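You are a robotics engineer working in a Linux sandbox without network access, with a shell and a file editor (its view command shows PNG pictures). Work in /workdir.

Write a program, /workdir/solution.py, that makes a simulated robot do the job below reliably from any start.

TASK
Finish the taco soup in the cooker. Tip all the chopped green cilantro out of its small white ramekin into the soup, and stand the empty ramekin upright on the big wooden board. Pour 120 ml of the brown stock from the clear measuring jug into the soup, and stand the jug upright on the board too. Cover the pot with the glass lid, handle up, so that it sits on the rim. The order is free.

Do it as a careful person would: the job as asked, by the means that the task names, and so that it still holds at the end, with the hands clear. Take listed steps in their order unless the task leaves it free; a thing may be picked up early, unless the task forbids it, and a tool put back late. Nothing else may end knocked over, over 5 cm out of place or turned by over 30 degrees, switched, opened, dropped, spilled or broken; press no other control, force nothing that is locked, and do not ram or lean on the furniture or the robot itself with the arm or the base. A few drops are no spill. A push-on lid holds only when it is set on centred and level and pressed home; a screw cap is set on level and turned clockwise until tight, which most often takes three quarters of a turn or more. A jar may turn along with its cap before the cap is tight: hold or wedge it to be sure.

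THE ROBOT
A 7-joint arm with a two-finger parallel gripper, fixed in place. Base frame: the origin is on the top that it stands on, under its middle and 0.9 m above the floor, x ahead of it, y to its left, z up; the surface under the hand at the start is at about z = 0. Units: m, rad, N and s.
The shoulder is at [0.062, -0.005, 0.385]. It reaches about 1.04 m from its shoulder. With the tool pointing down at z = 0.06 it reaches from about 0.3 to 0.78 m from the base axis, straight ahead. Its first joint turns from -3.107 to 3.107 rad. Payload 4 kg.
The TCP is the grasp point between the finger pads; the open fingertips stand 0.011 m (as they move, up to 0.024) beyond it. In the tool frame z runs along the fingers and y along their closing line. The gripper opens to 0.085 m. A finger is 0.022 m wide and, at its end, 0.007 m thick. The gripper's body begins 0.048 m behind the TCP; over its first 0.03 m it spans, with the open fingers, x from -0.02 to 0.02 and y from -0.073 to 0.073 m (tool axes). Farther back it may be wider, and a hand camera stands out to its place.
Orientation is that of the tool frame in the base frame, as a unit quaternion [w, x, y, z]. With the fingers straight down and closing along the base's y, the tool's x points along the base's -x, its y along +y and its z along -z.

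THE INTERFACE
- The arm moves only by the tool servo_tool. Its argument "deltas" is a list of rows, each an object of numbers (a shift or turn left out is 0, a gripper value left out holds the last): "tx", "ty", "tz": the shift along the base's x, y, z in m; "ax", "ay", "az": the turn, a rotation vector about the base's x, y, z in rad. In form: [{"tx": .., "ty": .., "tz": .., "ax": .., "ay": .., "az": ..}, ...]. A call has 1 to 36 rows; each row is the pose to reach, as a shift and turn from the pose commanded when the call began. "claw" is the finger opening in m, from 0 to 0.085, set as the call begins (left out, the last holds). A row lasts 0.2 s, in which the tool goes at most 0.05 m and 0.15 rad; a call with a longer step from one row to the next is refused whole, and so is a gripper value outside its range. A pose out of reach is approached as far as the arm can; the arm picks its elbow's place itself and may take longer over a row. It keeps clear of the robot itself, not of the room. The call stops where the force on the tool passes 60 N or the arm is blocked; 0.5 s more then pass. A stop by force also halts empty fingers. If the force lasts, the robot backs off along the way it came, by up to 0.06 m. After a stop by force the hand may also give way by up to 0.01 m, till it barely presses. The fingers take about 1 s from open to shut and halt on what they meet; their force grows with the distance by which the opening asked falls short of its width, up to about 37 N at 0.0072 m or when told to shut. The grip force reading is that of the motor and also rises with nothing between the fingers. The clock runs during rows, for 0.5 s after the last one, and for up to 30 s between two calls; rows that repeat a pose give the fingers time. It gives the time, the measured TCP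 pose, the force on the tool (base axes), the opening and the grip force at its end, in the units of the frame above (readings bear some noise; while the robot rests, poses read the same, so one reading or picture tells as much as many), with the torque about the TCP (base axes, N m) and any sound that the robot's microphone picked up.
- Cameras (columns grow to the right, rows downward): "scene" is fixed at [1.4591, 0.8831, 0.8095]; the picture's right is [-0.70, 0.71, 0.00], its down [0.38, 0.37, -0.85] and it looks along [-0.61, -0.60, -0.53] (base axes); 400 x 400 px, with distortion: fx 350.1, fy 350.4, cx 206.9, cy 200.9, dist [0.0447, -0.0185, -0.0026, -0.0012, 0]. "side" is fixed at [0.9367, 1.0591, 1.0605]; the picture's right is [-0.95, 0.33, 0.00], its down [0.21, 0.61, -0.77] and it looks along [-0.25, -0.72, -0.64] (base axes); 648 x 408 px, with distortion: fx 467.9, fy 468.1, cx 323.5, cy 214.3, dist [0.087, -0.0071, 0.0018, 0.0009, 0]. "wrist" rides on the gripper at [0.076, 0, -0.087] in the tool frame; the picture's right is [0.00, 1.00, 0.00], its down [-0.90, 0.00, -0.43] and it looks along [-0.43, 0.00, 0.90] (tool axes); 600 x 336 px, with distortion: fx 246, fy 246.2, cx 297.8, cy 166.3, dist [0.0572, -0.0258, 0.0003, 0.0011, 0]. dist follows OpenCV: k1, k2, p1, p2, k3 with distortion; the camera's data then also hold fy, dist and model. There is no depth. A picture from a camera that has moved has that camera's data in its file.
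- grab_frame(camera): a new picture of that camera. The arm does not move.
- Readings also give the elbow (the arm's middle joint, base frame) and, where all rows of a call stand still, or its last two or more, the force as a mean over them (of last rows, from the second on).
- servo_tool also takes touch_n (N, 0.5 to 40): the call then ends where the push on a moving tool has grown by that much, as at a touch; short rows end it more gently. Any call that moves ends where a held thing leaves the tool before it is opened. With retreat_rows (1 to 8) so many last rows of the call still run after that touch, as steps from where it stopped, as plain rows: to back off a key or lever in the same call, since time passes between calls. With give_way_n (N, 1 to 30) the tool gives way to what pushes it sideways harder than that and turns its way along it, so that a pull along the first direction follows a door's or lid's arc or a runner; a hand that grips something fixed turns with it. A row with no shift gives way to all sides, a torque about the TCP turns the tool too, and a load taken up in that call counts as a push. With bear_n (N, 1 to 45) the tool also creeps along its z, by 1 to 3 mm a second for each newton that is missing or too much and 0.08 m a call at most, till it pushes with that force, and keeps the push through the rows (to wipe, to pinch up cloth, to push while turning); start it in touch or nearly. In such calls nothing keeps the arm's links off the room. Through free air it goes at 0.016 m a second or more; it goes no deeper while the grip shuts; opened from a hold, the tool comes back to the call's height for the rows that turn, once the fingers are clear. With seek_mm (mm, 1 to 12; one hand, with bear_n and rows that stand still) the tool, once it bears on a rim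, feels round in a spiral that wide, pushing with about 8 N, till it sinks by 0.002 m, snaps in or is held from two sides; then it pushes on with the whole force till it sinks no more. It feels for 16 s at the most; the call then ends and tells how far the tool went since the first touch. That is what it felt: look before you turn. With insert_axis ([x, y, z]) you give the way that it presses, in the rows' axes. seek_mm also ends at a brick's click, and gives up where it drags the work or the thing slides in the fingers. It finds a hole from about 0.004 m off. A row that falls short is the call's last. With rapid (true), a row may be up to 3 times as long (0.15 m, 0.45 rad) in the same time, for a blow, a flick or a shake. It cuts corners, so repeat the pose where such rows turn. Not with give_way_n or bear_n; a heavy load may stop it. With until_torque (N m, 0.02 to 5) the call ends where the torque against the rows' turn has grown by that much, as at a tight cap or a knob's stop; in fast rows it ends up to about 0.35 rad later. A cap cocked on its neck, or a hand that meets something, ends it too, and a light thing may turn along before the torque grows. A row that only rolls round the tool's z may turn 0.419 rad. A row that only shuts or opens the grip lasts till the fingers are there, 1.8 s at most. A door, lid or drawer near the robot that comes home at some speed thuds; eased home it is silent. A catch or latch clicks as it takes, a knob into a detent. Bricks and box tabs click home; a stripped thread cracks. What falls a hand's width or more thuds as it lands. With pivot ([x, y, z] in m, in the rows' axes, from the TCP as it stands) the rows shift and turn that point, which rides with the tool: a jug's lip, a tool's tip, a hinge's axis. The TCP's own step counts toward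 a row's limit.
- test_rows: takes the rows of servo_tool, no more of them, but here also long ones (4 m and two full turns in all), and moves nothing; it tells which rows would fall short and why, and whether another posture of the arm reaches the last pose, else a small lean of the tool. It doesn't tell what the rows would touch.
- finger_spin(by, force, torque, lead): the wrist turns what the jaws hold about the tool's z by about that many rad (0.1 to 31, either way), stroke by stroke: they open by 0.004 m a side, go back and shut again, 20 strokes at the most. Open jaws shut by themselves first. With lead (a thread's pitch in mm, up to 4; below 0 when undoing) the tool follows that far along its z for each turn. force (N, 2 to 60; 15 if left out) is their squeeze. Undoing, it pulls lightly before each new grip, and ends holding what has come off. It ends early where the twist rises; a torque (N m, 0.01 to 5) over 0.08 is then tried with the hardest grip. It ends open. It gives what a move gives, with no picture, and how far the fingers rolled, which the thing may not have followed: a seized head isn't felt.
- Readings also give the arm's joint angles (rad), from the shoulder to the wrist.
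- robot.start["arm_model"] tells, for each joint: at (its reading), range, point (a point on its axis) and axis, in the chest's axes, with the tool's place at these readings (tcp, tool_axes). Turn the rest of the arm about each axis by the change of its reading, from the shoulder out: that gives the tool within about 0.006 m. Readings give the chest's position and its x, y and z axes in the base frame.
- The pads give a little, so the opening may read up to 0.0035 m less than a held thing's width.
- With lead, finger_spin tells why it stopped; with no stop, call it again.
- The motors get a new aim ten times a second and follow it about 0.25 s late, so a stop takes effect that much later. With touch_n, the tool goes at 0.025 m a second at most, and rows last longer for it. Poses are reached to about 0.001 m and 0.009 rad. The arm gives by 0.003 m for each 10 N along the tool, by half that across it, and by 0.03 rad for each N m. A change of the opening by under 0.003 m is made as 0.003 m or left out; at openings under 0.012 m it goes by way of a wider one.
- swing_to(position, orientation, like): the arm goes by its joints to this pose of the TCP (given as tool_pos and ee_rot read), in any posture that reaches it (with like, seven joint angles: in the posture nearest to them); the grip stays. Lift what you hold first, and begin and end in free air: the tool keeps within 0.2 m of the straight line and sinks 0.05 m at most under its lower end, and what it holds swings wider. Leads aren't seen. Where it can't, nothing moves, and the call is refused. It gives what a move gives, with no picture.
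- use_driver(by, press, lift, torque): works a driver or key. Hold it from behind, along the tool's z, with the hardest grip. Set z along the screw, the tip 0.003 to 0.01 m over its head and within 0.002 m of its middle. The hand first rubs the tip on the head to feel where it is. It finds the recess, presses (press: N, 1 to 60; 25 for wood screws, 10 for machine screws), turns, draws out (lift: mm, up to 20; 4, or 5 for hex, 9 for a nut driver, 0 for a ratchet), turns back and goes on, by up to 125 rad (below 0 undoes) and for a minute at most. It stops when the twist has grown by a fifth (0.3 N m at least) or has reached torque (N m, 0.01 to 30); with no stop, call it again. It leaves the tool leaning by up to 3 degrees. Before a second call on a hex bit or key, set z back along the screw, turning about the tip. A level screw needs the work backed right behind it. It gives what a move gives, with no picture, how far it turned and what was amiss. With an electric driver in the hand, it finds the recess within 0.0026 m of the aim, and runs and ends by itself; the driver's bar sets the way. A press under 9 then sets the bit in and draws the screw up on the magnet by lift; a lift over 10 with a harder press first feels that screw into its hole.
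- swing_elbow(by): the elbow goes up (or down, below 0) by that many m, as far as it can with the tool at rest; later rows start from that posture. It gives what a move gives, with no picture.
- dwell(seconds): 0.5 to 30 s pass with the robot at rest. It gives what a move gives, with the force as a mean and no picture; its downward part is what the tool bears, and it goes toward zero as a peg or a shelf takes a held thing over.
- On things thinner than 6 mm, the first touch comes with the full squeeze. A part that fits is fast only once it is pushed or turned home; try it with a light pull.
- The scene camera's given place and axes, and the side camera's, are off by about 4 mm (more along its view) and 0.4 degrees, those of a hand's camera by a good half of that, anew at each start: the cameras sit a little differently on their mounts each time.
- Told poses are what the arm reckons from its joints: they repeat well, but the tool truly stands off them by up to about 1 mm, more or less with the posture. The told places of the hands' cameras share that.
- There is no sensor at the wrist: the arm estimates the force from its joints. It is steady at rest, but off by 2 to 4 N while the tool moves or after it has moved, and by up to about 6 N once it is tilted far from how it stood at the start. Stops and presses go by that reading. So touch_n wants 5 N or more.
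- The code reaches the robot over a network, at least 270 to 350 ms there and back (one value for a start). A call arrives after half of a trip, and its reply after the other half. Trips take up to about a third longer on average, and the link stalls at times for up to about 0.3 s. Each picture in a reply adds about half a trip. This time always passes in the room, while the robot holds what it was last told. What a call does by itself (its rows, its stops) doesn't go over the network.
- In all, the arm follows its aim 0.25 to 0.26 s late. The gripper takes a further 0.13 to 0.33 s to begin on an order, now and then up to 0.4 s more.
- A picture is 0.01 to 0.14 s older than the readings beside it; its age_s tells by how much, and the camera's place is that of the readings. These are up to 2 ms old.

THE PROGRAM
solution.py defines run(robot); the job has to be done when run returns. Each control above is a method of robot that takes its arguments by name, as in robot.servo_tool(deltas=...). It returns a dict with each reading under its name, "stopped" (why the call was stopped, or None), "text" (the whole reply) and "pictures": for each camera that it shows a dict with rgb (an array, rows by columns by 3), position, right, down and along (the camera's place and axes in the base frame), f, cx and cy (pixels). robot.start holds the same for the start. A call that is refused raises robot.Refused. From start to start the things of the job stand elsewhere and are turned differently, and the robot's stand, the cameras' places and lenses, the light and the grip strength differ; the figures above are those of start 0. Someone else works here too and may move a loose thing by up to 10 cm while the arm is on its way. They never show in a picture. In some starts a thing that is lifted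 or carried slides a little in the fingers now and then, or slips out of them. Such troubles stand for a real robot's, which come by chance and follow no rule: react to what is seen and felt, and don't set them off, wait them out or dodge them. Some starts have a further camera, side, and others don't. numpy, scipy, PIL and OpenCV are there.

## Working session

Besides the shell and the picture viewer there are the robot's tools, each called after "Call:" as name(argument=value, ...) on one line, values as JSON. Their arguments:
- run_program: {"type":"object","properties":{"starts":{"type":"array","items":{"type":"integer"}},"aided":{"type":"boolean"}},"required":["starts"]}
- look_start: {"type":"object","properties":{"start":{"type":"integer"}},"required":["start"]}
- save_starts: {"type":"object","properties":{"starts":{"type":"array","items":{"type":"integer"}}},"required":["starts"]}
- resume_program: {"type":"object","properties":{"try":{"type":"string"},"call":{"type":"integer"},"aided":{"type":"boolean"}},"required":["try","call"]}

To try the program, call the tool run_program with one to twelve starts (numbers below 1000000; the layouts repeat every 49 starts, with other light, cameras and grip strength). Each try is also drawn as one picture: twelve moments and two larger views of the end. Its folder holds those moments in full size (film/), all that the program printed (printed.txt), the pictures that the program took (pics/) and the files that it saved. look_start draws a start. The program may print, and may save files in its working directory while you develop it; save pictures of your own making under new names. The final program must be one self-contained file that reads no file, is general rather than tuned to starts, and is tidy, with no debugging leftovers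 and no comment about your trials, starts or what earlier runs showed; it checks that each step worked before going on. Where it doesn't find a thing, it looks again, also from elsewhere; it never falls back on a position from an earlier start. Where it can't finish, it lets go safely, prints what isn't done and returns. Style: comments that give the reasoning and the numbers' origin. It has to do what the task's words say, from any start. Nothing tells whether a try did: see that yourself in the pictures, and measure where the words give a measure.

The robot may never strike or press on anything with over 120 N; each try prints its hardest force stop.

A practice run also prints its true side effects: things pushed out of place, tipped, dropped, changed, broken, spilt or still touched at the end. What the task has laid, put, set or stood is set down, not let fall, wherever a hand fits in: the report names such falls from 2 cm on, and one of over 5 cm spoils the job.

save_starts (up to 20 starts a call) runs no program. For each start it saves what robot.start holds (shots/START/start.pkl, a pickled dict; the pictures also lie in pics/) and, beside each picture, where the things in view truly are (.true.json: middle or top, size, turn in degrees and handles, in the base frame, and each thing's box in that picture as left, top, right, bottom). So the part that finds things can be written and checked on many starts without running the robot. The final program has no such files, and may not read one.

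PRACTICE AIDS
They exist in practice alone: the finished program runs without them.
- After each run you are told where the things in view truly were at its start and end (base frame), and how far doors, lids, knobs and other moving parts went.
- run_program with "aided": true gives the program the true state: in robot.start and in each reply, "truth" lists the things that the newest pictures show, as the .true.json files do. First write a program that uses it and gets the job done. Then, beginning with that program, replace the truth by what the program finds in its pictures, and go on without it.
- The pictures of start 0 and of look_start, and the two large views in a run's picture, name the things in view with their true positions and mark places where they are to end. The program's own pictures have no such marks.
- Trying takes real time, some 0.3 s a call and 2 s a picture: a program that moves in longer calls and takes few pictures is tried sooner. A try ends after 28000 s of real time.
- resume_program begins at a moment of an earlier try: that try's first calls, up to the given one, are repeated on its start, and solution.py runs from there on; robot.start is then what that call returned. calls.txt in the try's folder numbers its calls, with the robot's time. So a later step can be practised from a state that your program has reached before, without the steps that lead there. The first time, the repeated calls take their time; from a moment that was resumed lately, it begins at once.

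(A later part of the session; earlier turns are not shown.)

```bash
cd /workdir; cat src/b_see.py
```

```text
# ------------------------------------------------------------------ pictures

CAMERA_P = np.array([0.076, 0.0, -0.087])
CAMERA_R = np.array([[0, -0.9031, -0.4295], [1, 0, 0], [0, -0.4295, 0.9031]])
# What the open or shut fingers hide of the picture, with 5 px to spare: the left half, mirrored.
FINGERS = np.array([[-10, 345], [36, 286], [80, 274], [133, 262], [165, 218], [188, 200],
                    [212, 200], [218, 238], [188, 308], [190, 345], [228, 345], [232, 324]])
SHUT_FINGERS = np.array([[40, 345], [130, 275], [205, 243], [240, 232], [256, 180]])
FINGERS, SHUT_FINGERS = (np.vstack([half, half[::-1] * [-1, 1] + [596, 0]])
                         for half in (FINGERS, SHUT_FINGERS))


def ramp(value, zero, one):
    return np.clip((value - zero) / (one - zero), 0, 1)


class View:
    """A wrist picture with its camera, and maps of the colours that matter (NaN where the
    fingers are). shift is the camera's error of place, white the colour of the counter."""

    def __init__(self, picture, shift=np.zeros(3), white=np.ones(3), hidden=FINGERS):
        u, _, v = np.linalg.svd([picture[k] for k in ("right", "down", "along")])
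        self.axes = u @ v
        self.eye = np.array(picture["position"]) + shift @ self.axes
        self.focal = np.array([picture["f"], picture.get("fy", picture["f"])])
        self.middle = np.array([picture["cx"], picture["cy"]])
        self.dist = picture.get("dist", np.zeros(5))
        rgb = cv2.GaussianBlur((picture["rgb"] / white + 4).astype(np.float32), (0, 0), 0.7)
        r, g, b = cv2.split(rgb)
        grey, red, blue = rgb.mean(2), np.log(r / g), np.log(b / g)
        bright = np.percentile(rgb.min(2), 90)
        around = cv2.morphologyEx(grey, cv2.MORPH_CLOSE, np.ones((25, 25)))
        plain = ramp(np.hypot(red, blue), 0.25, 0.12)
        # As logs of red / green and blue / green, the cooker's teal is -0.18, 0.05, the
        # cilantro -0.55, -1.2, and stock, soup and wood 0.27 to 0.5, -0.3 to -0.8.
        self.maps = {
            "grey": grey / bright, "not red": -r / bright, "warm": (r - b) / bright,
            "teal": ramp(np.hypot(red + 0.19, (blue - 0.06) / 1.5), 0.14, 0.07),
            "green": ramp(red, -0.1, -0.25) * ramp(blue, -0.2, -0.45),
            "brown": ramp(red, 0.1, 0.2) * ramp(blue, -0.1, -0.25),
            "pale": plain * ramp(grey / bright, 0.3, 0.5),
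            "dark": plain * ramp(grey / around, 0.7, 0.5)}
        warm = (r - b) / bright      # a crumb or a stem differs from the wood by a tenth or more
        specks = abs(warm - ndimage.median_filter(warm, 7)) / np.maximum(warm, 0.1)
        self.maps["even"] = ramp(specks, 0.12, 0.07)
        for name in ("teal", "brown", "green", "dark"):
            self.maps["not " + name] = 1 - self.maps[name]
        # Which way lines and edges of any colour run, as the cosine and sine of twice their
        # angle. Clutter averages out in these, and the picture's grain sets their floor.
        dx, dy = (cv2.Sobel(np.log(rgb), -1, k, 1 - k) for k in (1, 0))
        xx, yy, xy = (cv2.GaussianBlur(m.sum(2), (0, 0), 0.8) for m in (dx * dx, dy * dy, dx * dy))
        total = xx + yy + 1.5 * np.median(xx + yy) + 1e-9
        self.maps.update(cosine=(xx - yy) / total, sine=2 * xy / total)
        if hidden is not None:      # the fingers are 0.1 m from the camera
            hidden = ((hidden - self.middle) * 0.1 - self.focal * shift[:2]) / (0.1 - shift[2])
            for image in self.maps.values():
                cv2.fillPoly(image, [np.int32(hidden + self.middle)], np.nan)

    def pixels(self, P):
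        q = (P - self.eye) @ self.axes.T
        x, y = np.moveaxis(np.clip(q[..., :2] / np.maximum(q[..., 2:], 1e-3), -1.5, 1.5), -1, 0)
        k1, k2, p1, p2, k3 = self.dist
        r = x * x + y * y
        gain = 1 + r * (k1 + r * (k2 + r * k3)) + 2 * (p1 * y + p2 * x)
        return vec(x * gain + p2 * r, y * gain + p1 * r) * self.focal + self.middle

    def sample(self, colour, uv):
        table = uv.reshape(len(uv), -1, 2).astype(np.float32)
        values = cv2.remap(self.maps[colour], table, None, cv2.INTER_LINEAR, borderValue=np.nan)
        return values.reshape(uv.shape[:-1])

    def step(self, colour, curve, reach):
        """How much more of a colour there is to the left of a curve than to its right, at
        reach pixels either side, for each of its points; 0 where it is out of sight."""
        uv = self.pixels(curve)
        left = unit(np.gradient(uv, axis=-2))[..., ::-1] * [reach, -reach]
        return np.nan_to_num(self.sample(colour, uv + left) - self.sample(colour, uv - left))

    def follows(self, curve):
        """How clearly a line or an edge runs along a curve (1) or across it (-1)."""
        uv = self.pixels(curve)
        u, v = np.moveaxis(unit(np.gradient(uv, axis=-2)), -1, 0)
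        cosine, sine = self.sample("cosine", uv), self.sample("sine", uv)
        return (v * v - u * u) * cosine - 2 * u * v * sine


def settle(score, guess, span, reach=6.0):
    """The values near a guess with the best score(values, reach), on ever finer grids. Edges
    are felt from some pixels away at first, and from one at the end."""
    best, offsets = np.array(guess, float), vec(*grid(*[np.linspace(-1, 1, 5)] * len(guess)))
    for level in range(7):
        tries = best + offsets * span * 0.6 ** level
        scores = score(tries, max(reach * 0.6 ** level, 1.0))
        best = tries[np.argmax(scores)]
    return best, scores.max()


def line(a, b, count):
    return np.linspace(a, b, count)


def calibrate(pictures):
    """The camera's shift on its mount and the colour of the counter, from pictures taken with
    open jaws. The brightest of them, pixel by pixel, leaves the dark pads on a light ground."""
    rgb = np.array([p["rgb"] for p in pictures])
    light = rgb[(rgb.min(3) > 110) & (rgb.max(3) < 250)]
    white = np.median(light / light[:, 1:2], 0) if len(light) else np.ones(3)
    pose = dict(zip(("right", "down", "along"), CAMERA_R.T), position=CAMERA_P, rgb=rgb.max(0))
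    view = View({**pictures[0], **pose}, hidden=None)
    # The right pad's outline: across its tip, down its end, and back along its far edge.
    edges = [line([0.011, 0.048, 0.0084], [0.011, 0.043, 0.0084], 8),
             line([0.008, 0.0418, 0.0084], [-0.006, 0.0418, 0.0084], 12),
             line([-0.0108, 0.0426, 0.003], [-0.0108, 0.0426, -0.02], 16)]
    edges += [e[::-1] * [1, -1, 1] for e in edges]

    def score(shifts, reach):
        moved = [e - apply(CAMERA_R, shifts)[:, None] for e in edges]
        return np.mean([np.tanh(view.step("not red", e, reach) / 0.3).mean(1) for e in moved], 0)

    return settle(score, np.zeros(3), 0.005)[0], white


# -------------------------------------------------------------------- things
# Sizes were measured in the wrist camera's pictures. A thing's foot is the point under its
# middle; its yaw is that of its long side, or of the jug's spout.

Thing = namedtuple("Thing", "foot yaw")
CELL = 0.005
BOARD_Z = 0.032
SEAT_Z = 0.193
LID_BAR_Z = 0.07
POT = (0.181, 0.1512, 2.74)     # the rim's half axes and its power as a superellipse
LID = (0.16, 0.1285, 3.0)
BOARD = (0.29, 0.2225, 60.0)


def on_pot(lid):
    return lid.foot[2] > SEAT_Z / 2


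def oval(a, b, power, z=0.0, count=96):
    t = (np.arange(count) + 0.5) * 2 * np.pi / count
    r = (abs(np.cos(t)) ** power + abs(np.sin(t)) ** power) ** (-1 / power)
    return vec(a * r * np.cos(t), b * r * np.sin(t), z)


def circle(radius, z, count=64):
    return oval(radius, radius, 2, z, count)


def band(a, b, power, inner, outer):
    """A test for the points between two scaled copies of a superellipse."""
    def within(x, y):
        size = (abs(x / a) ** power + abs(y / b) ** power) ** (1 / power)
        return (inner <= size) & (size < outer)
    return within


def ring(inner, outer):
    return band(1, 1, 2, inner, outer)


def through(count, *corners):
    """Evenly spaced points along a path of straight pieces."""
    corners = np.array(corners, float)
    way = np.r_[0, np.cumsum(norm(np.diff(corners, axis=0)))]
    return vec(*[np.interp(np.linspace(0, way[-1], count), way, c) for c in corners.T])


def strip(x, y, half_x, half_y):
    """A test for the points of a rectangle."""
    return lambda a, b: (abs(a - x) < half_x) & (abs(b - y) < half_y)


# How each thing looks from above: its reach, the yaws worth trying, and patches of
# (colour, height, shape) that must all be there. The floor is as brown as the board and the
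# stock, so what surrounds these weighs most.
PATTERNS = {
    "pot": (0.25, 18, [("teal", 0.2, band(*POT, 0.82, 0.98)),
                       ("not teal", 0.2, band(*POT, 1.05, 1.2)),
                       ("brown", 0.135, band(*POT, 0, 0.5))]),
    "board": (0.42, 45, [("brown", BOARD_Z, band(*BOARD, 0.85, 0.98)),
                         ("brown", BOARD_Z, band(*BOARD, 0, 0.85))]
              + [("not brown", BOARD_Z, strip(0.315 * s, 0, 0.02, 0.22)) for s in (1, -1)]
              + [("not brown", BOARD_Z, strip(0, 0.2475 * s, 0.29, 0.02)) for s in (1, -1)]),
    "lid": (0.16, 24, [("dark", LID_BAR_Z, strip(0, 0, 0.052, 0.007)),
                       ("not dark", LID_BAR_Z, band(0.075, 0.025, 4, 1, 1.4)),
                       ("pale", 0.02, band(*LID, 0.4, 0.8))]),
    "jug": (0.1, 1, [("brown", 0.035, ring(0, 0.03)), ("brown", 0.035, ring(0.03, 0.045)),
                     ("not brown", 0.035, ring(0.058, 0.07)), ("pale", 0.02, ring(0.06, 0.1))]),
    "ramekin": (0.06, 1, [("green", 0.035, ring(0, 0.028)), ("not green", 0.046, ring(0.04, 0.05)),
                          ("pale", 0.046, ring(0.04, 0.05))])}


def overhead(views, colour, P):
    """The sum of a colour at points over the views, and how many views saw each point."""
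    values = np.array([view.sample(colour, view.pixels(P)) for view in views])
    return np.nansum(values, 0), np.isfinite(values).sum(0).astype(np.float32)


def cells(middle, span, cell=CELL):
    steps = cell * np.arange(-round(span / cell), round(span / cell) + 1)
    return middle + vec(steps[:, None], steps, 0.0)


def matches(name, views, middle, span):
    """The places within span of a point where a thing's pattern matches, the best first."""
    reach, turns, patches = PATTERNS[name]
    P, local = cells(middle, span + reach), cells(0.0, reach)
    maps = [overhead(views, colour, P + z * UP) for colour, z, _ in patches]
    yaws = np.arange(turns) * np.pi / turns
    match = np.tile(norm(P - middle) < span, (turns, 1, 1)).astype(np.float32)
    # A patch that is partly out of sight counts for less; a board's far side may well be.
    enough = 0.3 if name == "board" else 1.0
    for k, yaw in enumerate(yaws):
        x, y, _ = np.moveaxis(local @ spin(yaw), -1, 0)
        for (total, seen), (_, _, shape) in zip(maps, patches):
            kernel = (shape(x, y) / shape(x, y).sum()).astype(np.float32)
            match[k] *= (cv2.filter2D(total, -1, kernel)
                         / np.maximum(cv2.filter2D(seen, -1, kernel), enough))
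    while match.max() > 0.1:
        k, i, j = np.unravel_index(match.argmax(), match.shape)
        yield Thing(P[i, j], yaws[k])
        match[:, norm(P - P[i, j]) < 0.12] = 0


# An outline is a list of edges: curves that are darker on their left, seen from above, or,
# where they have radii, the outlines of bodies made of balls.
Edge = namedtuple("Edge", "points radii", defaults=[None])
HALF_TURN = np.array([-1, -1, 1])
POT_SIDE = oval(*POT, 0.197, 128)[8:56]
EAR = through(24, [0.19, -0.0475, 0.198], [0.205, -0.0465, 0.198], [0.215, -0.0415, 0.198],
              [0.219, -0.03, 0.198], [0.219, 0.03, 0.198], [0.215, 0.0415, 0.198],
              [0.205, 0.0465, 0.198], [0.19, 0.0475, 0.198])
LID_ARM = np.vstack([through(22, [0.002, 0, LID_BAR_Z], [0.037, 0, LID_BAR_Z], [0.0448, 0, 0.0666],
                             [0.048, 0, 0.059], [0.048, 0, 0.036]),
                     circle(0.01, 0.0335, 16) + [0.048, 0, 0]])
OUTLINES = {"pot": [Edge(e * way) for e in (POT_SIDE, EAR) for way in (1, HALF_TURN)],
            "lid": [Edge(np.vstack([LID_ARM, LID_ARM * HALF_TURN]),
                         np.tile([0.008] * 22 + [0.003] * 16, 2))]}
JUG_HANDLE = Edge(through(24, [-0.068, 0, 0.132], [-0.083, 0, 0.132], [-0.094, 0, 0.126],
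                          [-0.098, 0, 0.114], [-0.097, 0, 0.04]), np.linspace(0.01, 0.007, 24))
SPOUT = Edge(through(32, [0.0505, -0.032, 0.145], [0.069, -0.008, 0.145], [0.071, 0, 0.145],
                     [0.069, 0.008, 0.145], [0.0505, 0.032, 0.145]))


def bore(height):
    """The jug's inner radius."""
    return 0.0473 + 0.085 * height


# The two circles (radius, height) that a round thing shows, each with its alternatives: the
# jug's rim and the stock's edge, and the outside and inside of the ramekin's rim.
CIRCLES = {"jug": [[(0.0588, 0.145)], [(bore(z), z) for z in (0.015, 0.025, 0.035, 0.045)]],
           "ramekin": [[(0.0448, 0.0437)], [(0.04, 0.0468)]]}


def runs(edge, view, thing):
    """An edge as it shows in a view, in runs of four points in the thing's frame."""
    if edge.radii is None:
        return edge.points.reshape(-1, 4, 3)
    eye = (view.eye - thing.foot) @ spin(thing.yaw)
    back = unit(eye - edge.points)
    side = unit(np.cross(back, [1.0, 0, 0]))
    rings = circle(1.0, 0.0) @ np.stack([side, np.cross(back, side), back], 1)
    arcs = (edge.points[:, None] + rings * edge.radii[:, None, None]).reshape(-1, 4, 3)
    passes = norm(np.cross(unit(arcs[:, 1:3].mean(1) - eye)[:, None], edge.points - eye))
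    return arcs[(passes > edge.radii - 0.0002).all(1)]


def fit(name, view, thing):
    """The pose of the pot or the lid, refined by its outline, and how well that shows (0 to
    1). Averaging along a run evens out the grain, and no run counts for more than 1."""
    for share in (1.0, 0.3):
        P = np.vstack([runs(edge, view, thing) for edge in OUTLINES[name]])

        def score(tries, reach):
            feet, R = vec(*tries.T[:2], thing.foot[2])[:, None, None], flip(spin(tries[:, 2:]))
            return np.tanh(view.step("not red", feet + P @ R, reach).mean(-1) / 0.3).mean(1)

        (x, y, yaw), shown = settle(score, [*thing.foot[:2], thing.yaw],
                                    share * np.array([0.008, 0.008, 0.08]), 6 * share)
        thing = Thing(np.array([x, y, thing.foot[2]]), yaw)
    return thing, shown


def clarity(view, curve):
    """How well a curve shows, over its part in sight, if that is 40 % or more."""
    values = view.follows(curve)
    return np.nansum(values, -1) / np.maximum(np.isfinite(values).sum(-1), 0.4 * values.shape[-1])


def recognise(name, view, thing):
    """A thing's pose close to where it was thought to be, and how well it shows there."""
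    if name in OUTLINES:
        thing, shown = fit(name, view, thing)
        if name == "lid" and not on_pot(thing):     # other dark things have no such rim
            shown = min(shown, clarity(view, thing.foot + oval(*LID, 0.008) @ spin(thing.yaw).T))
        return thing, shown
    P = cells(thing.foot, 0.036, 0.0015)
    shown = np.mean([np.max([clarity(view, P[:, :, None] + circle(*c)) for c in choices], 0)
                     for choices in CIRCLES[name]], 0)
    foot, yaw = P.reshape(-1, 3)[shown.argmax()], thing.yaw
    if name == "jug":
        def sticks_out(yaw):
            P = np.vstack([runs(edge, view, Thing(foot, yaw)) for edge in (JUG_HANDLE, SPOUT)])
            return np.nan_to_num(view.follows(foot + P @ spin(yaw).T)).mean()
        yaw = max(rad(np.arange(0, 360, 3)), key=sticks_out)
    return Thing(foot, yaw), shown.max()


def search(name, view, thing):
    """Like recognise, but also where the thing may have been moved to, 10 cm and a bit."""
    if name == "lid" and on_pot(thing):      # over the soup, its pattern does not show
        guesses = [Thing(thing.foot + step, thing.yaw) for step in circle(0.018, 0.0, 8)]
    else:
        guesses = list(islice(matches(name, [view], thing.foot, 0.13), 2))
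    return max((recognise(name, view, guess) for guess in [thing] + guesses), key=lambda f: f[1])


def cilantro_in(view, ramekin):
    """The green area inside a ramekin seen from above, in square mm; one bit has about 40."""
    P = cells(ramekin.foot + 0.04 * UP, 0.04, 0.001)
    return np.nansum(view.sample("green", view.pixels(P))[norm((P - ramekin.foot)[..., :2]) < 0.038])


def stock_in(view, jug):
    """The stock in ml, from a low view, and how well its surface shows. The depth is taken
    from the surface to the stock's lower edge, so that the camera's errors drop out."""
    around = circle(1.0, 0.0, 96).reshape(-1, 4, 3)

    def surface(tries, reach):
        x, y, z = tries.T[:, :, None, None]
        P = vec(x, y, jug.foot[2] + z) + bore(z)[..., None] * around
        steps = np.hypot(*[view.step(colour, P, reach).mean(-1) for colour in ("grey", "warm")])
        return (steps / (steps + 0.05)).mean(1)

    depths = np.arange(0.008, 0.056, 0.001)      # 60 to 430 ml
    tries = vec(*grid(*jug.foot[:2, None] + [-0.003, 0, 0.003], depths))
    (x, y, top), shown = settle(surface, tries[np.argmax(surface(tries, 1.5))], 0.002, 1.5)
    z = np.arange(-0.006, min(0.013, top - 0.005), 0.0001)
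    near = bore(0) * heading(bearing(view.eye - jug.foot) + np.linspace(-0.8, 0.8, 60))
    steps = view.step("warm", near + vec(x, y, jug.foot[2] + z)[:, None], 1.5).mean(1)
    low, height = z[steps.argmax()], view.eye[2] - jug.foot[2]
    # Measured against known amounts, the lower edge shows 1.1 mm too low on the pale counter
    # and 0.4 mm too high on the wood.
    depth = (top - low) * (height - 0.002) / (height - low) + (0.0004 if jug.foot[2] else -0.0011)
    return 1e6 * np.pi * bore(depth / 2) ** 2 * depth, shown
```

```bash
cd /workdir; cat src/c_job.py
```

```text
# -------------------------------------------------------------------- grips

OPEN = 0.085
TIP = 0.024              # how far the shut fingers stand out beyond the TCP
FINGER = 0.011           # half a finger's width
SWING_Z = 0.45           # swings sink by 5 cm and turn the hand: start and end them high
STANDOFF = 0.06          # the last look is taken this far above the grip
FEEL = 0.045             # the last of the way down goes by touch, as a load may have slid
# For each thing: its weight in N as the arm feels it, the opening to come in with, and the
# widths that the jaws read while they hold it.
WEIGHT = {"ramekin": 2.0, "jug": 5.0, "lid": 8.2}
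OPENING = {"ramekin": 0.03, "jug": 0.026, "lid": 0.028}
WIDTHS = {"ramekin": (0.003, 0.019), "jug": (0.002, 0.014), "lid": (0.008, 0.022)}


class Vessel:
    """A round, open thing that is too wide for the jaws and is pinched by its wall."""

    def __init__(self, height, wall, foot, taper, depth, past, handle=np.zeros((0, 3))):
        self.height, self.wall, self.foot = height, wall, foot
        self.taper, self.depth, self.past = taper, depth, past
        self.points = np.vstack([circle(wall, -0.008, 12), circle(foot - 0.006, 0.008 - height, 10),
                                 handle - height * UP])

    def outline(self, yaw):
        """Its outermost points in the frame of the lip, for each yaw that it has there."""
        return self.points @ flip(spin(yaw)) - [self.wall, 0, 0]

    def grips(self, around, lean):
        """Pinches at an angle around the rim from the lip, the tool leaning along the wall with
        its camera on top. The pads lie flat on the tapering wall and go in as deep as the rim
        clears the knuckles; their part below the rim is centred on the wall's curve."""
        out = heading(around)
        rise = UP * np.cos(self.taper) + out * np.sin(self.taper)
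        ahead = np.cross(UP, out) * np.where(lean < 0, -1, 1)[:, None]
        c, s = np.cos(lean)[:, None], abs(np.sin(lean))[:, None]
        sunk = np.minimum(0.017 * c - 0.015 * s, self.depth - TIP * c - FINGER * s)
        front, back = TIP * s + FINGER * c, (sunk * s + FINGER) / c
        radius = self.wall - (front + back) ** 2 / (16 * self.wall)
        p = out * radius - [self.wall, 0, 0] - rise * sunk - ahead * (front - back) / 2
        return p, tool_axes(ahead * s - rise * c, np.cross(ahead, rise))

    def standing(self, foot, yaw):
        lip = foot + self.wall * heading(yaw) + self.height * UP
        return vec(*np.moveaxis(lip, -1, 0), yaw, 0.0)

    def foot_of(self, state):
        return state[:3] - self.wall * heading(state[3]) - self.height * UP

    def tipping(self, over, tilt):
        """The states on the way to a tilt. The lip comes down as the foot comes up, to keep
        the fall short; once upturned it rises again, as the hand then hangs under it."""
        states = []
        for t in np.linspace(0, tilt, 7)[1:]:
            drop = self.height * np.cos(t) + (self.wall - self.foot) * np.sin(t)
            z = CLEAR_Z + max(drop, 0, 0.17 * (t - rad(100)))
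            states.append(at_height(over, z) + [0, 0, 0, 0, t])
        return states


# The jug's lip goes past the middle of the soup, so that a dribble down its wall lands in the
# pot too. The upturned ramekin's mouth is ahead of its lip.
VESSELS = {"jug": Vessel(height=0.145, wall=0.0585, foot=0.047, taper=rad(4.5), depth=0.042,
                         past=0.03, handle=JUG_HANDLE.points[[4, 10, 16, 23]] * [1.05, 1, 1]),
           "ramekin": Vessel(height=0.046, wall=0.042, foot=0.04, taper=rad(2.5), depth=0.028,
                             past=-0.015)}
LID_RIM = oval(0.152, 0.12, 3.0, 0.008, 20)
LID_CARRY_Z = CLEAR_Z + 0.02      # an end of the lid dips when it turns in the fingers


def lid_grips(toward, lean):
    """Grips across the middle of the bar, the tool leaning any way with its camera on top,
    as deep as leaves 3 mm between the lower finger and the glass, 36 mm under the bar."""
    along = heading(toward) * np.sin(lean)[:, None] - UP * np.cos(lean)[:, None]
    R = tool_axes(along, unit(np.cross(along, [1.0, 0, 0])))
    R = R * np.where((R[:, :, 0] * heading(toward)).sum(1) < 0, -1, 1)[:, None, None] ** [1, 1, 0]
    sunk = (0.033 - abs(R[:, 2, :2]) @ [FINGER, 0.021]) / np.cos(lean) - TIP
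    return LID_BAR_Z * UP + along * sunk[:, None], R


def camera_grips(elevation, distance):
    """Tool poses, in a frame at the point looked at, that aim the camera at it along +x.
    Past 90 degrees of elevation the camera looks back, from under the hand."""
    c, s = np.cos(elevation), np.sin(elevation)
    along = vec(c, 0.0, -s)
    R = np.stack([vec(0 * c, -1.0, 0.0), vec(-s, 0.0, -c), along], -1) @ CAMERA_R.T
    return -along * np.asarray(distance)[..., None] - apply(R, CAMERA_P), R


def either_way(*angles):
    return np.r_[angles, -np.array(angles)]


# ------------------------------------------------------------------ planning

class Planner:
    """Plans whole errands before anything is lifted, so that a load never waits for a plan."""

    def __init__(self, hand):
        self.hand, self.things = hand, {}

    def blocks(self, *but):
        """What stands about, as blocks, except for the named things."""
        found = []
        for name, (p, yaw) in self.things.items():
            if name in but:
                continue
            if name == "pot":      # body, side handles, control panel with its dial
                found += [Block(p, yaw, (0.195, 0.165), 0.11, (-1, 0.2)),
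                          Block(p, yaw, (0.228, 0.06), 0.02, (0.12, 0.2)),
                          Block(p, yaw, (0.09, 0.195), 0.02, (-1, 0.14))]
            elif name == "jug":    # body and handle
                found += [post(p, 0.068, p[2] + 0.145),
                          post(p - 0.085 * heading(yaw), 0.02, p[2] + 0.145)]
            elif name == "ramekin":
                found.append(post(p, 0.045, p[2] + 0.046))
            elif name == "lid":    # glass and handle
                found += [Block(p, yaw, LID[:2], 0.09, (-1, p[2] + 0.03)),
                          Block(p, yaw, (0.058, 0.012), 0.01, (-1, p[2] + 0.081))]
        return found

    def start_plans(self, goal, grip, cost, outline=np.zeros((0, 3)), **columns):
        """Plans that begin with a swing to high above their goal, in each posture there. With
        the wrist bent backward, the ways to other postures are long; that costs extra."""
        grip_p, grip_R = grip
        tcp_z = tool_pose(goal, *grip)[0][:, 2]
        high = within_reach(raised(goal, np.maximum(SWING_Z - tcp_z, 0)), *grip)
        load = vec(*np.moveaxis((outline - grip_p[:, None]) @ grip_R, -1, 0), 0.008)
        index, Q = self.hand.arm.postures(*tool_pose(high, *grip))
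        plans = Plans(self.hand.arm, grip_p=grip_p, grip_R=grip_R, load=load, state=high,
                      high=high, cost=cost, ease=np.ones(len(goal)), weight=np.zeros(len(goal)),
                      **columns).take(index)
        plans = plans.note(Q=Q, first=Q, origin=np.arange(len(Q)),
                           family=np.round(Q[:, :3] / 0.25) @ [1, 30, 900],
                           cost=plans.cost + 0.03 * norm(Q - self.hand.q) + 0.3 * (Q[:, 5] < 0))
        return plans.go_to("high", self.blocks(), loaded=False)

    def vessel_picks(self, name, lips, arounds, leans):
        """Grips for a lip at each of some angles from the spout; all angles in degrees."""
        vessel, thing = VESSELS[name], self.things[name]
        lip, around, lean = grid(rad(lips), rad(arounds), rad(either_way(*leans)))
        low = vessel.standing(thing.foot, thing.yaw + lip)
        # From 45 to 60 degrees of lean the bite shrinks from 26 to 17 mm, and a load may slide.
        cost = 0.5 * lean ** 2 + 6 * np.maximum(abs(lean) - rad(45), 0)
        return self.picks(low, raised(low, STANDOFF), vessel.grips(around, lean), cost,
                          vessel.outline(-lip))

    def lid_picks(self, leans):
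        lid = self.things["lid"]
        toward, lean = grid(rad(np.arange(7.5, 360, 15)), rad(leans))
        grip = lid_grips(toward, lean)
        low = np.tile(np.r_[lid.foot, lid.yaw, 0], (len(lean), 1))
        back = apply(spin(lid.yaw), grip[1][:, :, 2]) * STANDOFF / np.cos(lean)[:, None]
        return self.picks(low, low - vec(*back.T, 0, 0), grip, lean ** 2, LID_RIM)

    def picks(self, low, near, grip, cost, outline):
        """Plans for grips at the states low, by way of the standoffs near."""
        top = within_reach(raised(near, 0.12), *grip)
        return self.start_plans(top, grip, cost, outline, low=low, near=near, top=top,
                                kind=np.arange(len(low)))

    def plan_reach(self, plans, name):
        for column in ("top", "near", "low"):
            plans = plans.go_to(column, self.blocks(name), loaded=False)
        return plans

    def plan_lift(self, plans, name, carry_z):
        """Straight up to the carrying height. A thing that reaches in under the robot's plate
        is first slid out from there."""
        blocks = self.blocks(name)
        plans, option = plans.branch(6)
        way = unit(plans.state[:, :2] - SHOULDER[:2]) * 0.03 * option[:, None]
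        out = plans.state + vec(*way.T, 0.004, 0.0, 0.0)
        up = within_reach(at_height(out, carry_z), plans.grip_p, plans.grip_R)
        passing = raised(out, np.minimum(PLATE.z_range[0], carry_z - out[:, 2]))
        plans = plans.note(out=out, passing=passing, up=up, cost=plans.cost + 4 * norm(way),
                           weight=np.full(len(out), WEIGHT[name]))
        plans = plans.fitting("passing", []).best(len(plans), each="origin")
        for column in ("out", "passing", "up"):
            plans = plans.go_to(column, blocks, loaded=False)
        return plans

    def plan_tip(self, plans, name, tilt):
        """Carry the lip over the soup, heading any way, and tip. The hand stays over whatever
        stands around the cooker, of which a pepper mill is the tallest at 0.18 m."""
        vessel, pot = VESSELS[name], self.things["pot"].foot
        blocks = self.blocks(name) + [post(pot, 0.42, 0.18)]
        plans, option = plans.best(900).branch(15)
        twist = rad(30) * (option - 7)
        yaw = plans.state[:, 3] + twist
        over = vec(*(pot + vessel.past * heading(yaw)).T[:2], CLEAR_Z + vessel.height, yaw, 0.0)
        plans = plans.note(over=over, cost=plans.cost + 0.08 * abs(twist)).go(over, blocks)
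        plans = plans.note(upright=plans.Q)
        for k in range(6):
            plans = plans.go(vessel.tipping(plans.over, tilt)[k], blocks)
        return plans.note(Q=plans.upright, state=plans.over)

    def plan_stand(self, plans, name, spots, costs):
        """Carry it to one of the spots on the board, turned any way, and lower it."""
        vessel, blocks = VESSELS[name], self.blocks(name)
        plans = plans.best(36, each="kind" if len(set(plans.kind)) > 18 else None)
        plans, option = plans.branch(len(spots) * 13)
        spot, twist = option // 13, rad(30) * (option % 13 - 6)
        down = vessel.standing(spots[spot], plans.state[:, 3] + twist)
        above = within_reach(at_height(down, CLEAR_Z + vessel.height), plans.grip_p, plans.grip_R)
        plans = plans.note(down=down, above=above, cost=plans.cost + costs[spot] + 0.08 * abs(twist))
        plans = plans.fitting("down", blocks).best(1200).go_to("above", blocks)
        return plans.go(raised(plans.down, FEEL), blocks).go_to("down", blocks)

    def plan_cover(self, plans, carry_z):
        """Carry the lid over the pot, either end first, and lower it to the seat."""
        pot, blocks = self.things["pot"], self.blocks("lid")
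        plans, option = plans.best(400).branch(3)
        twist = wrap(pot.yaw - plans.state[:, 3], np.pi) + np.pi * (option - 1)
        down = vec(pot.foot[0], pot.foot[1], SEAT_Z, plans.state[:, 3] + twist, 0.0)
        plans = plans.note(down=down, above=at_height(down, carry_z), cost=plans.cost + 0.15 * abs(twist))
        return plans.go_to("above", blocks, loaded=carry_z > CLEAR_Z).go_to("down", blocks, loaded=False)

    @staticmethod
    def plan_draw(plans, ways, costs, blocks):
        """Draw a thing over the counter by one of the ways, without lifting it."""
        plans, option = plans.branch(len(ways))
        plans = plans.note(down=plans.state + vec(*ways[option].T, 0, 0), cost=plans.cost + costs[option])
        return plans.go_to("down", blocks)
```

```bash
cd /workdir; sed -n 1,270p src/d_cook.py
```

```text
# ---------------------------------------------------------------------- the job

BASE = SHOULDER * [1, 1, 0]
DOSE = 120.0             # ml
ROUNDS = 8               # of looking and acting, for each step
HERB_TILT = rad(160)
# What stays in the jug (ml) when the hand tips it sideways by so many degrees.
STAYS, TILTS = [70, 110, 150, 190, 230], [81.4, 78.5, 76.0, 73.6, 71.3]
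# Close views: the height aimed at, the least score that counts as seen, and elevations
# (degrees) with distances, best first.
CLOSE = {"pot": (0.19, 0.35, [(90, 0.36), (78, 0.36), (102, 0.36), (65, 0.36), (115, 0.36)]),
         "lid": (0.04, 0.35, [(85, 0.33), (72, 0.33), (60, 0.33)]),
         "jug": (0.06, 0.6, [(88, 0.3), (76, 0.3), (65, 0.3)]),
         "ramekin": (0.04, 0.8, [(85, 0.28), (72, 0.28), (60, 0.28)])}
WIDE = [(85, 0.55), (72, 0.55), (60, 0.55)]
LOW = [(152, 0.25), (152, 0.3), (145, 0.27), (145, 0.22)]
ALL_ROUND = rad(np.arange(0, 360, 15))
FINE = 0.0025            # a pixel of a wide view, on the counter


def apart(yaws, yaw, degrees):
    """The headings that differ from one by more than an angle."""
    return yaws[abs(wrap(yaws - yaw)) > rad(degrees)]


class Cook(Planner):
    def __init__(self, robot):
        super().__init__(Hand(robot))
        self.held = self.grip = self.state = None
        self.mount, self.overview = (), []
        self.tips = self.seatings = self.alarms = 0
        self.full, self.tilts = [], []     # readings of the untouched stock; finished pours
        self.short = 0.0                   # ml, as last seen after a pour
        self.pouring = False               # whether any stock may have left the jug

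    # .................................................................... moving

    def rise(self):
        """Take the empty hand up to where it may swing; most of the way there will do."""
        hand = self.hand
        try:
            if hand.p[2] < SWING_Z - 0.01:
                hand.move(within_reach(np.r_[hand.p[:2], SWING_Z, 0, 0], np.zeros(3), hand.R)[:3])
        except Trouble:
            if hand.p[2] < SWING_Z - 0.1:
                raise

    def enter(self, plans):
        """Swing to the start of the best plan that the robot accepts. Failing that, go by way
        of the plain posture, hand down and elbow up, and turn that toward the goal."""
        hand = self.hand
        self.rise()
        plans = plans.best(8, each="family")
        for azimuth in (None, hand.q[0], (hand.q[0] + plans.first[0, 0]) / 2, plans.first[0, 0]):
            if azimuth is not None:
                q = np.array([azimuth, 0.2, 0.0, 1.2, 0.0, 1.74, hand.q[6]])
                points, _, axes = hand.arm.forward(q[None])
                hand.swing(points[0, 7], axes[0], q, self.blocks())
            for i in range(len(plans)):
                plan = plans.take([i])
                self.grip, self.state = (plan.grip_p[0], plan.grip_R[0]), plan.high[0]
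                if hand.swing(*tool_pose(self.state, *self.grip), plan.first[0], self.blocks()):
                    return plan.note(Q=hand.q[None], state=plan.high, ease=np.ones(1),
                                     weight=np.zeros(1))
        raise Trouble("the arm finds no way to the starting posture")

    def carry(self, *goals, **options):
        """Move the gripped thing (or its stand-in, with the hand empty) through the goals."""
        ends = [self.state, *goals]
        path = np.vstack([between(a, b, fine=2) for a, b in zip(ends, ends[1:])])
        self.state = goals[-1]
        arrived = self.hand.follow(*tool_pose(path, *self.grip), **options)
        if self.held and not self.holding():
            raise Trouble(f"the {self.held} has left the fingers")
        return arrived

    def holding(self):
        low, high = WIDTHS[self.held]
        return low < self.hand.width < high

    def take(self, name, picks, errand, least_ease=0.0):
        """Go for the best of the picks that the errand (a function that takes plans further)
        can be run with, look once more from the standoff, and grip."""
        plans = errand(self.plan_reach(picks, name))
        if plans.ease.max() < least_ease:
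            raise NoWay(f"only a cramped way with the {name}")
        plan = self.enter(plans)
        try:
            plan = errand(self.plan_reach(plan, name)).best(1)
        except NoWay:
            raise Trouble("the swing ended in a posture that does not suit the plan") from None
        self.carry(plan.top[0], plan.near[0])
        shift = self.last_look(name)
        self.hand.jaws(OPENING[name])
        if not self.carry(plan.near[0] + shift, plan.low[0] + shift, touch_n=12):
            raise Trouble(f"the fingers met the {name} on the way in")
        self.hand.jaws(0.0)
        self.held, self.hand.trail = name, []
        if not self.holding():
            raise Trouble(f"the jaws shut to {self.hand.width:.3f} m, which is not the {name}")
        return plan

    def lift_off(self, plan):
        """Lift by a centimetre, from where a poor grip does no harm."""
        if norm((plan.out - plan.low)[0, :2]) > 0:
            self.carry(plan.out[0], speed=0.015)
        self.hand.trail = [(self.hand.p, self.hand.R)]
        self.carry(raised(plan.out[0], 0.008), speed=0.005)

    def let_go(self):
        """Open, and draw the fingers off the wall upward, or off the bar along themselves."""
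        hand, name, self.held = self.hand, self.held, None
        hand.jaws(OPENING[name])
        hand.back_off(STANDOFF * (hand.R[:, 2] / hand.R[2, 2] if name == "lid" else UP))

    def set_down(self, plan, *by_way_of):
        """Lower gently, the lid by touch all the way: hard braking makes the shoulder sag."""
        down = plan.down[0]
        self.carry(*by_way_of)
        if self.held == "lid":
            self.check_pot()
        else:
            self.carry(raised(down, FEEL), speed=0.025)
        if self.carry(raised(down, -0.014), touch_n=8):
            raise Trouble(f"the {self.held} finds nothing to stand on")
        self.let_go()

    def recover(self):
        """After trouble: take what is still held back the way it came, set it down, and get
        the hand clear. If that way is barred, lower it by touch where it is."""
        hand = self.hand
        if not self.held:
            hand.back_off(STANDOFF * UP)
            return
        try:
            if self.holding() and hand.trail:
                p, R = hand.trail[0]
                way = [pose for pose in hand.trail[::-1] if pose[0][2] > p[2] + FEEL]
                if way:
                    hand.follow(*zip(*way), speed=0.03)
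                hand.move(p - 0.012 * UP, R, touch_n=8)
        except Trouble:
            if self.holding():
                hand.move(hand.p * [1, 1, 0], touch_n=8)
        finally:
            self.let_go()

    # ................................................................... looking

    def aim(self, target, views, yaws=ALL_ROUND):
        """A picture of a point, with open jaws, from the first view (elevation in degrees,
        distance) that the arm manages with ease at one of the headings."""
        yaw, rank = grid(yaws, np.arange(len(views)))
        elevation, distance = np.array(views)[rank].T
        goal = vec(*target, yaw, 0.0)
        plans = self.start_plans(goal, camera_grips(rad(elevation), distance), 0.3 * rank, view=goal)
        for column in ("view", "high"):
            plans = plans.go_to(column, self.blocks(), loaded=False)
        plan = self.enter(plans)
        if self.hand.width < OPEN - 0.002:
            self.hand.jaws(OPEN)
        if not np.allclose(plan.view, plan.high):
            self.carry(plan.view[0])
        return self.hand.look()

    def look_at(self, *where):
        return View(self.aim(*where), *self.mount)

    def survey(self):
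        """Picture the counter in an arc around the robot; a later survey takes other places."""
        azimuths = rad(np.arange(-100, 101, 40) if self.overview else np.arange(-80, 81, 40))
        azimuths = azimuths[::-1] if self.hand.p[1] > 0 else azimuths
        pictures = [self.aim(BASE + 0.55 * heading(a), [(75, 0.73), (80, 0.7)], a + rad([0, -10, 10]))
                    for a in azimuths]
        self.mount = calibrate(pictures)
        self.overview = [View(picture, *self.mount) for picture in pictures]

    def likely(self, name):
        """The places in the survey that may be a thing, the likeliest first."""
        def free(thing):
            taken = self.blocks(name, "lid", "jug", "ramekin") + [PLATE]
            return (norm(thing.foot - BASE) < 1.25
                    and min(block.flat_gap(thing.foot) for block in taken) > 0.02)

        found = filter(free, matches(name, self.overview, BASE + [0.4, 0, 0], 1.05))
        return [self.resting(thing) for thing in islice(found, 4)]

    def resting(self, thing):
        """The thing at the height of the board, if it is over that."""
        return Thing(thing.foot + BOARD_Z * UP * self.over_board(thing, 0.0), thing.yaw)

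    def over_board(self, thing, margin=0.04):
        return "board" in self.things and self.board().flat_gap(thing.foot) < -margin

    def board(self):
        return Block(*self.things["board"], BOARD[:2], 0.0, (-1, BOARD_Z))

    def guesses(self, name):
        last = self.things[name]
        yield last
        yield from (thing for thing in self.likely(name) if norm(thing.foot - last.foot) > 0.03)
        self.survey()
        yield from self.likely(name)

    def study(self, name):
        """A close view of a thing, which brings its pose up to date. Each place that it may be
        at is seen from two sides before the next is tried."""
        height, enough, views = CLOSE[name]
        for guess in self.guesses(name):
            yaws = ALL_ROUND
            for _ in range(2):
                try:
                    view = self.look_at(guess.foot + height * UP, views, yaws)
                except NoWay:
                    break
                found, shown = search(name, view, guess)
                if shown < enough:
                    yaws = apart(yaws, self.state[3], 50)
                    continue
                self.things[name], off = found, norm(found.foot - guess.foot)
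                if off < 0.04:
                    return view
                guess = found
        raise Trouble(f"the {name} is nowhere to be seen")

    def last_look(self, name):
        """From the standoff: the shift that the grip needs, as long as the thing hasn't moved."""
        old = self.things[name]
        new, shown = recognise(name, View(self.hand.look(), *self.mount), old)
        turned = name == "lid" and abs(new.yaw - old.yaw) > 0.06
        if shown < 0.7 * CLOSE[name][1] or norm(new.foot - old.foot) > 0.009 or turned:
            raise Trouble(f"the {name} is no longer where it was")
        return np.r_[0.7 * (new.foot - old.foot), 0, 0]

    def check_pot(self):
        """With a load over the pot: is its rim where it was? Half of it shows past the load,
        for a score of 0.25 or more. After two alarms, it is this view that is in doubt."""
        old = self.things["pot"]
        new, shown = recognise("pot", View(self.hand.look(), *self.mount, SHUT_FINGERS), old)
        if (shown < 0.15 or norm(new.foot - old.foot) > 0.012) and self.alarms < 2:
            self.alarms += 1
            raise Trouble("the pot is no longer where it was")

    def pinpoint_pot(self):
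        """A second view with the camera rolled half a turn: in the mean its errors cancel."""
        self.study("pot")
        first, (height, enough, views) = self.things["pot"], CLOSE["pot"]
        with suppress(NoWay):
            yaws = apart(ALL_ROUND, self.state[3], 125)
            view = self.look_at(first.foot + height * UP, views, yaws)
            second, shown = recognise("pot", view, first)
            if shown > enough:
                self.things["pot"] = Thing(*[(a + b) / 2 for a, b in zip(first, second)])

    def measure(self):
        """Readings of the stock in the standing jug in ml: from three sides, or five if they
        differ, with neither its handle nor another thing in the line of sight to its foot."""
        jug, amounts = self.things["jug"], []
        yaws = apart(ALL_ROUND, jug.yaw + np.pi, 30)
        sight = jug.foot + lerp(0.05 * heading(yaws), 0.25 * heading(yaws) + 0.14 * UP, 10)
        yaws = yaws[np.min([b.gap(sight) for b in self.blocks("jug")], (0, 2)) > 0.015]
        while len(yaws) and len(amounts) < (5 if amounts and np.ptp(amounts) > 12 else 3):
            try:
                view = self.look_at(jug.foot + 0.05 * UP, LOW, yaws)
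            except NoWay:
                break
            yaws = apart(yaws, self.state[3], 10)
            amount, shown = stock_in(view, jug)
```

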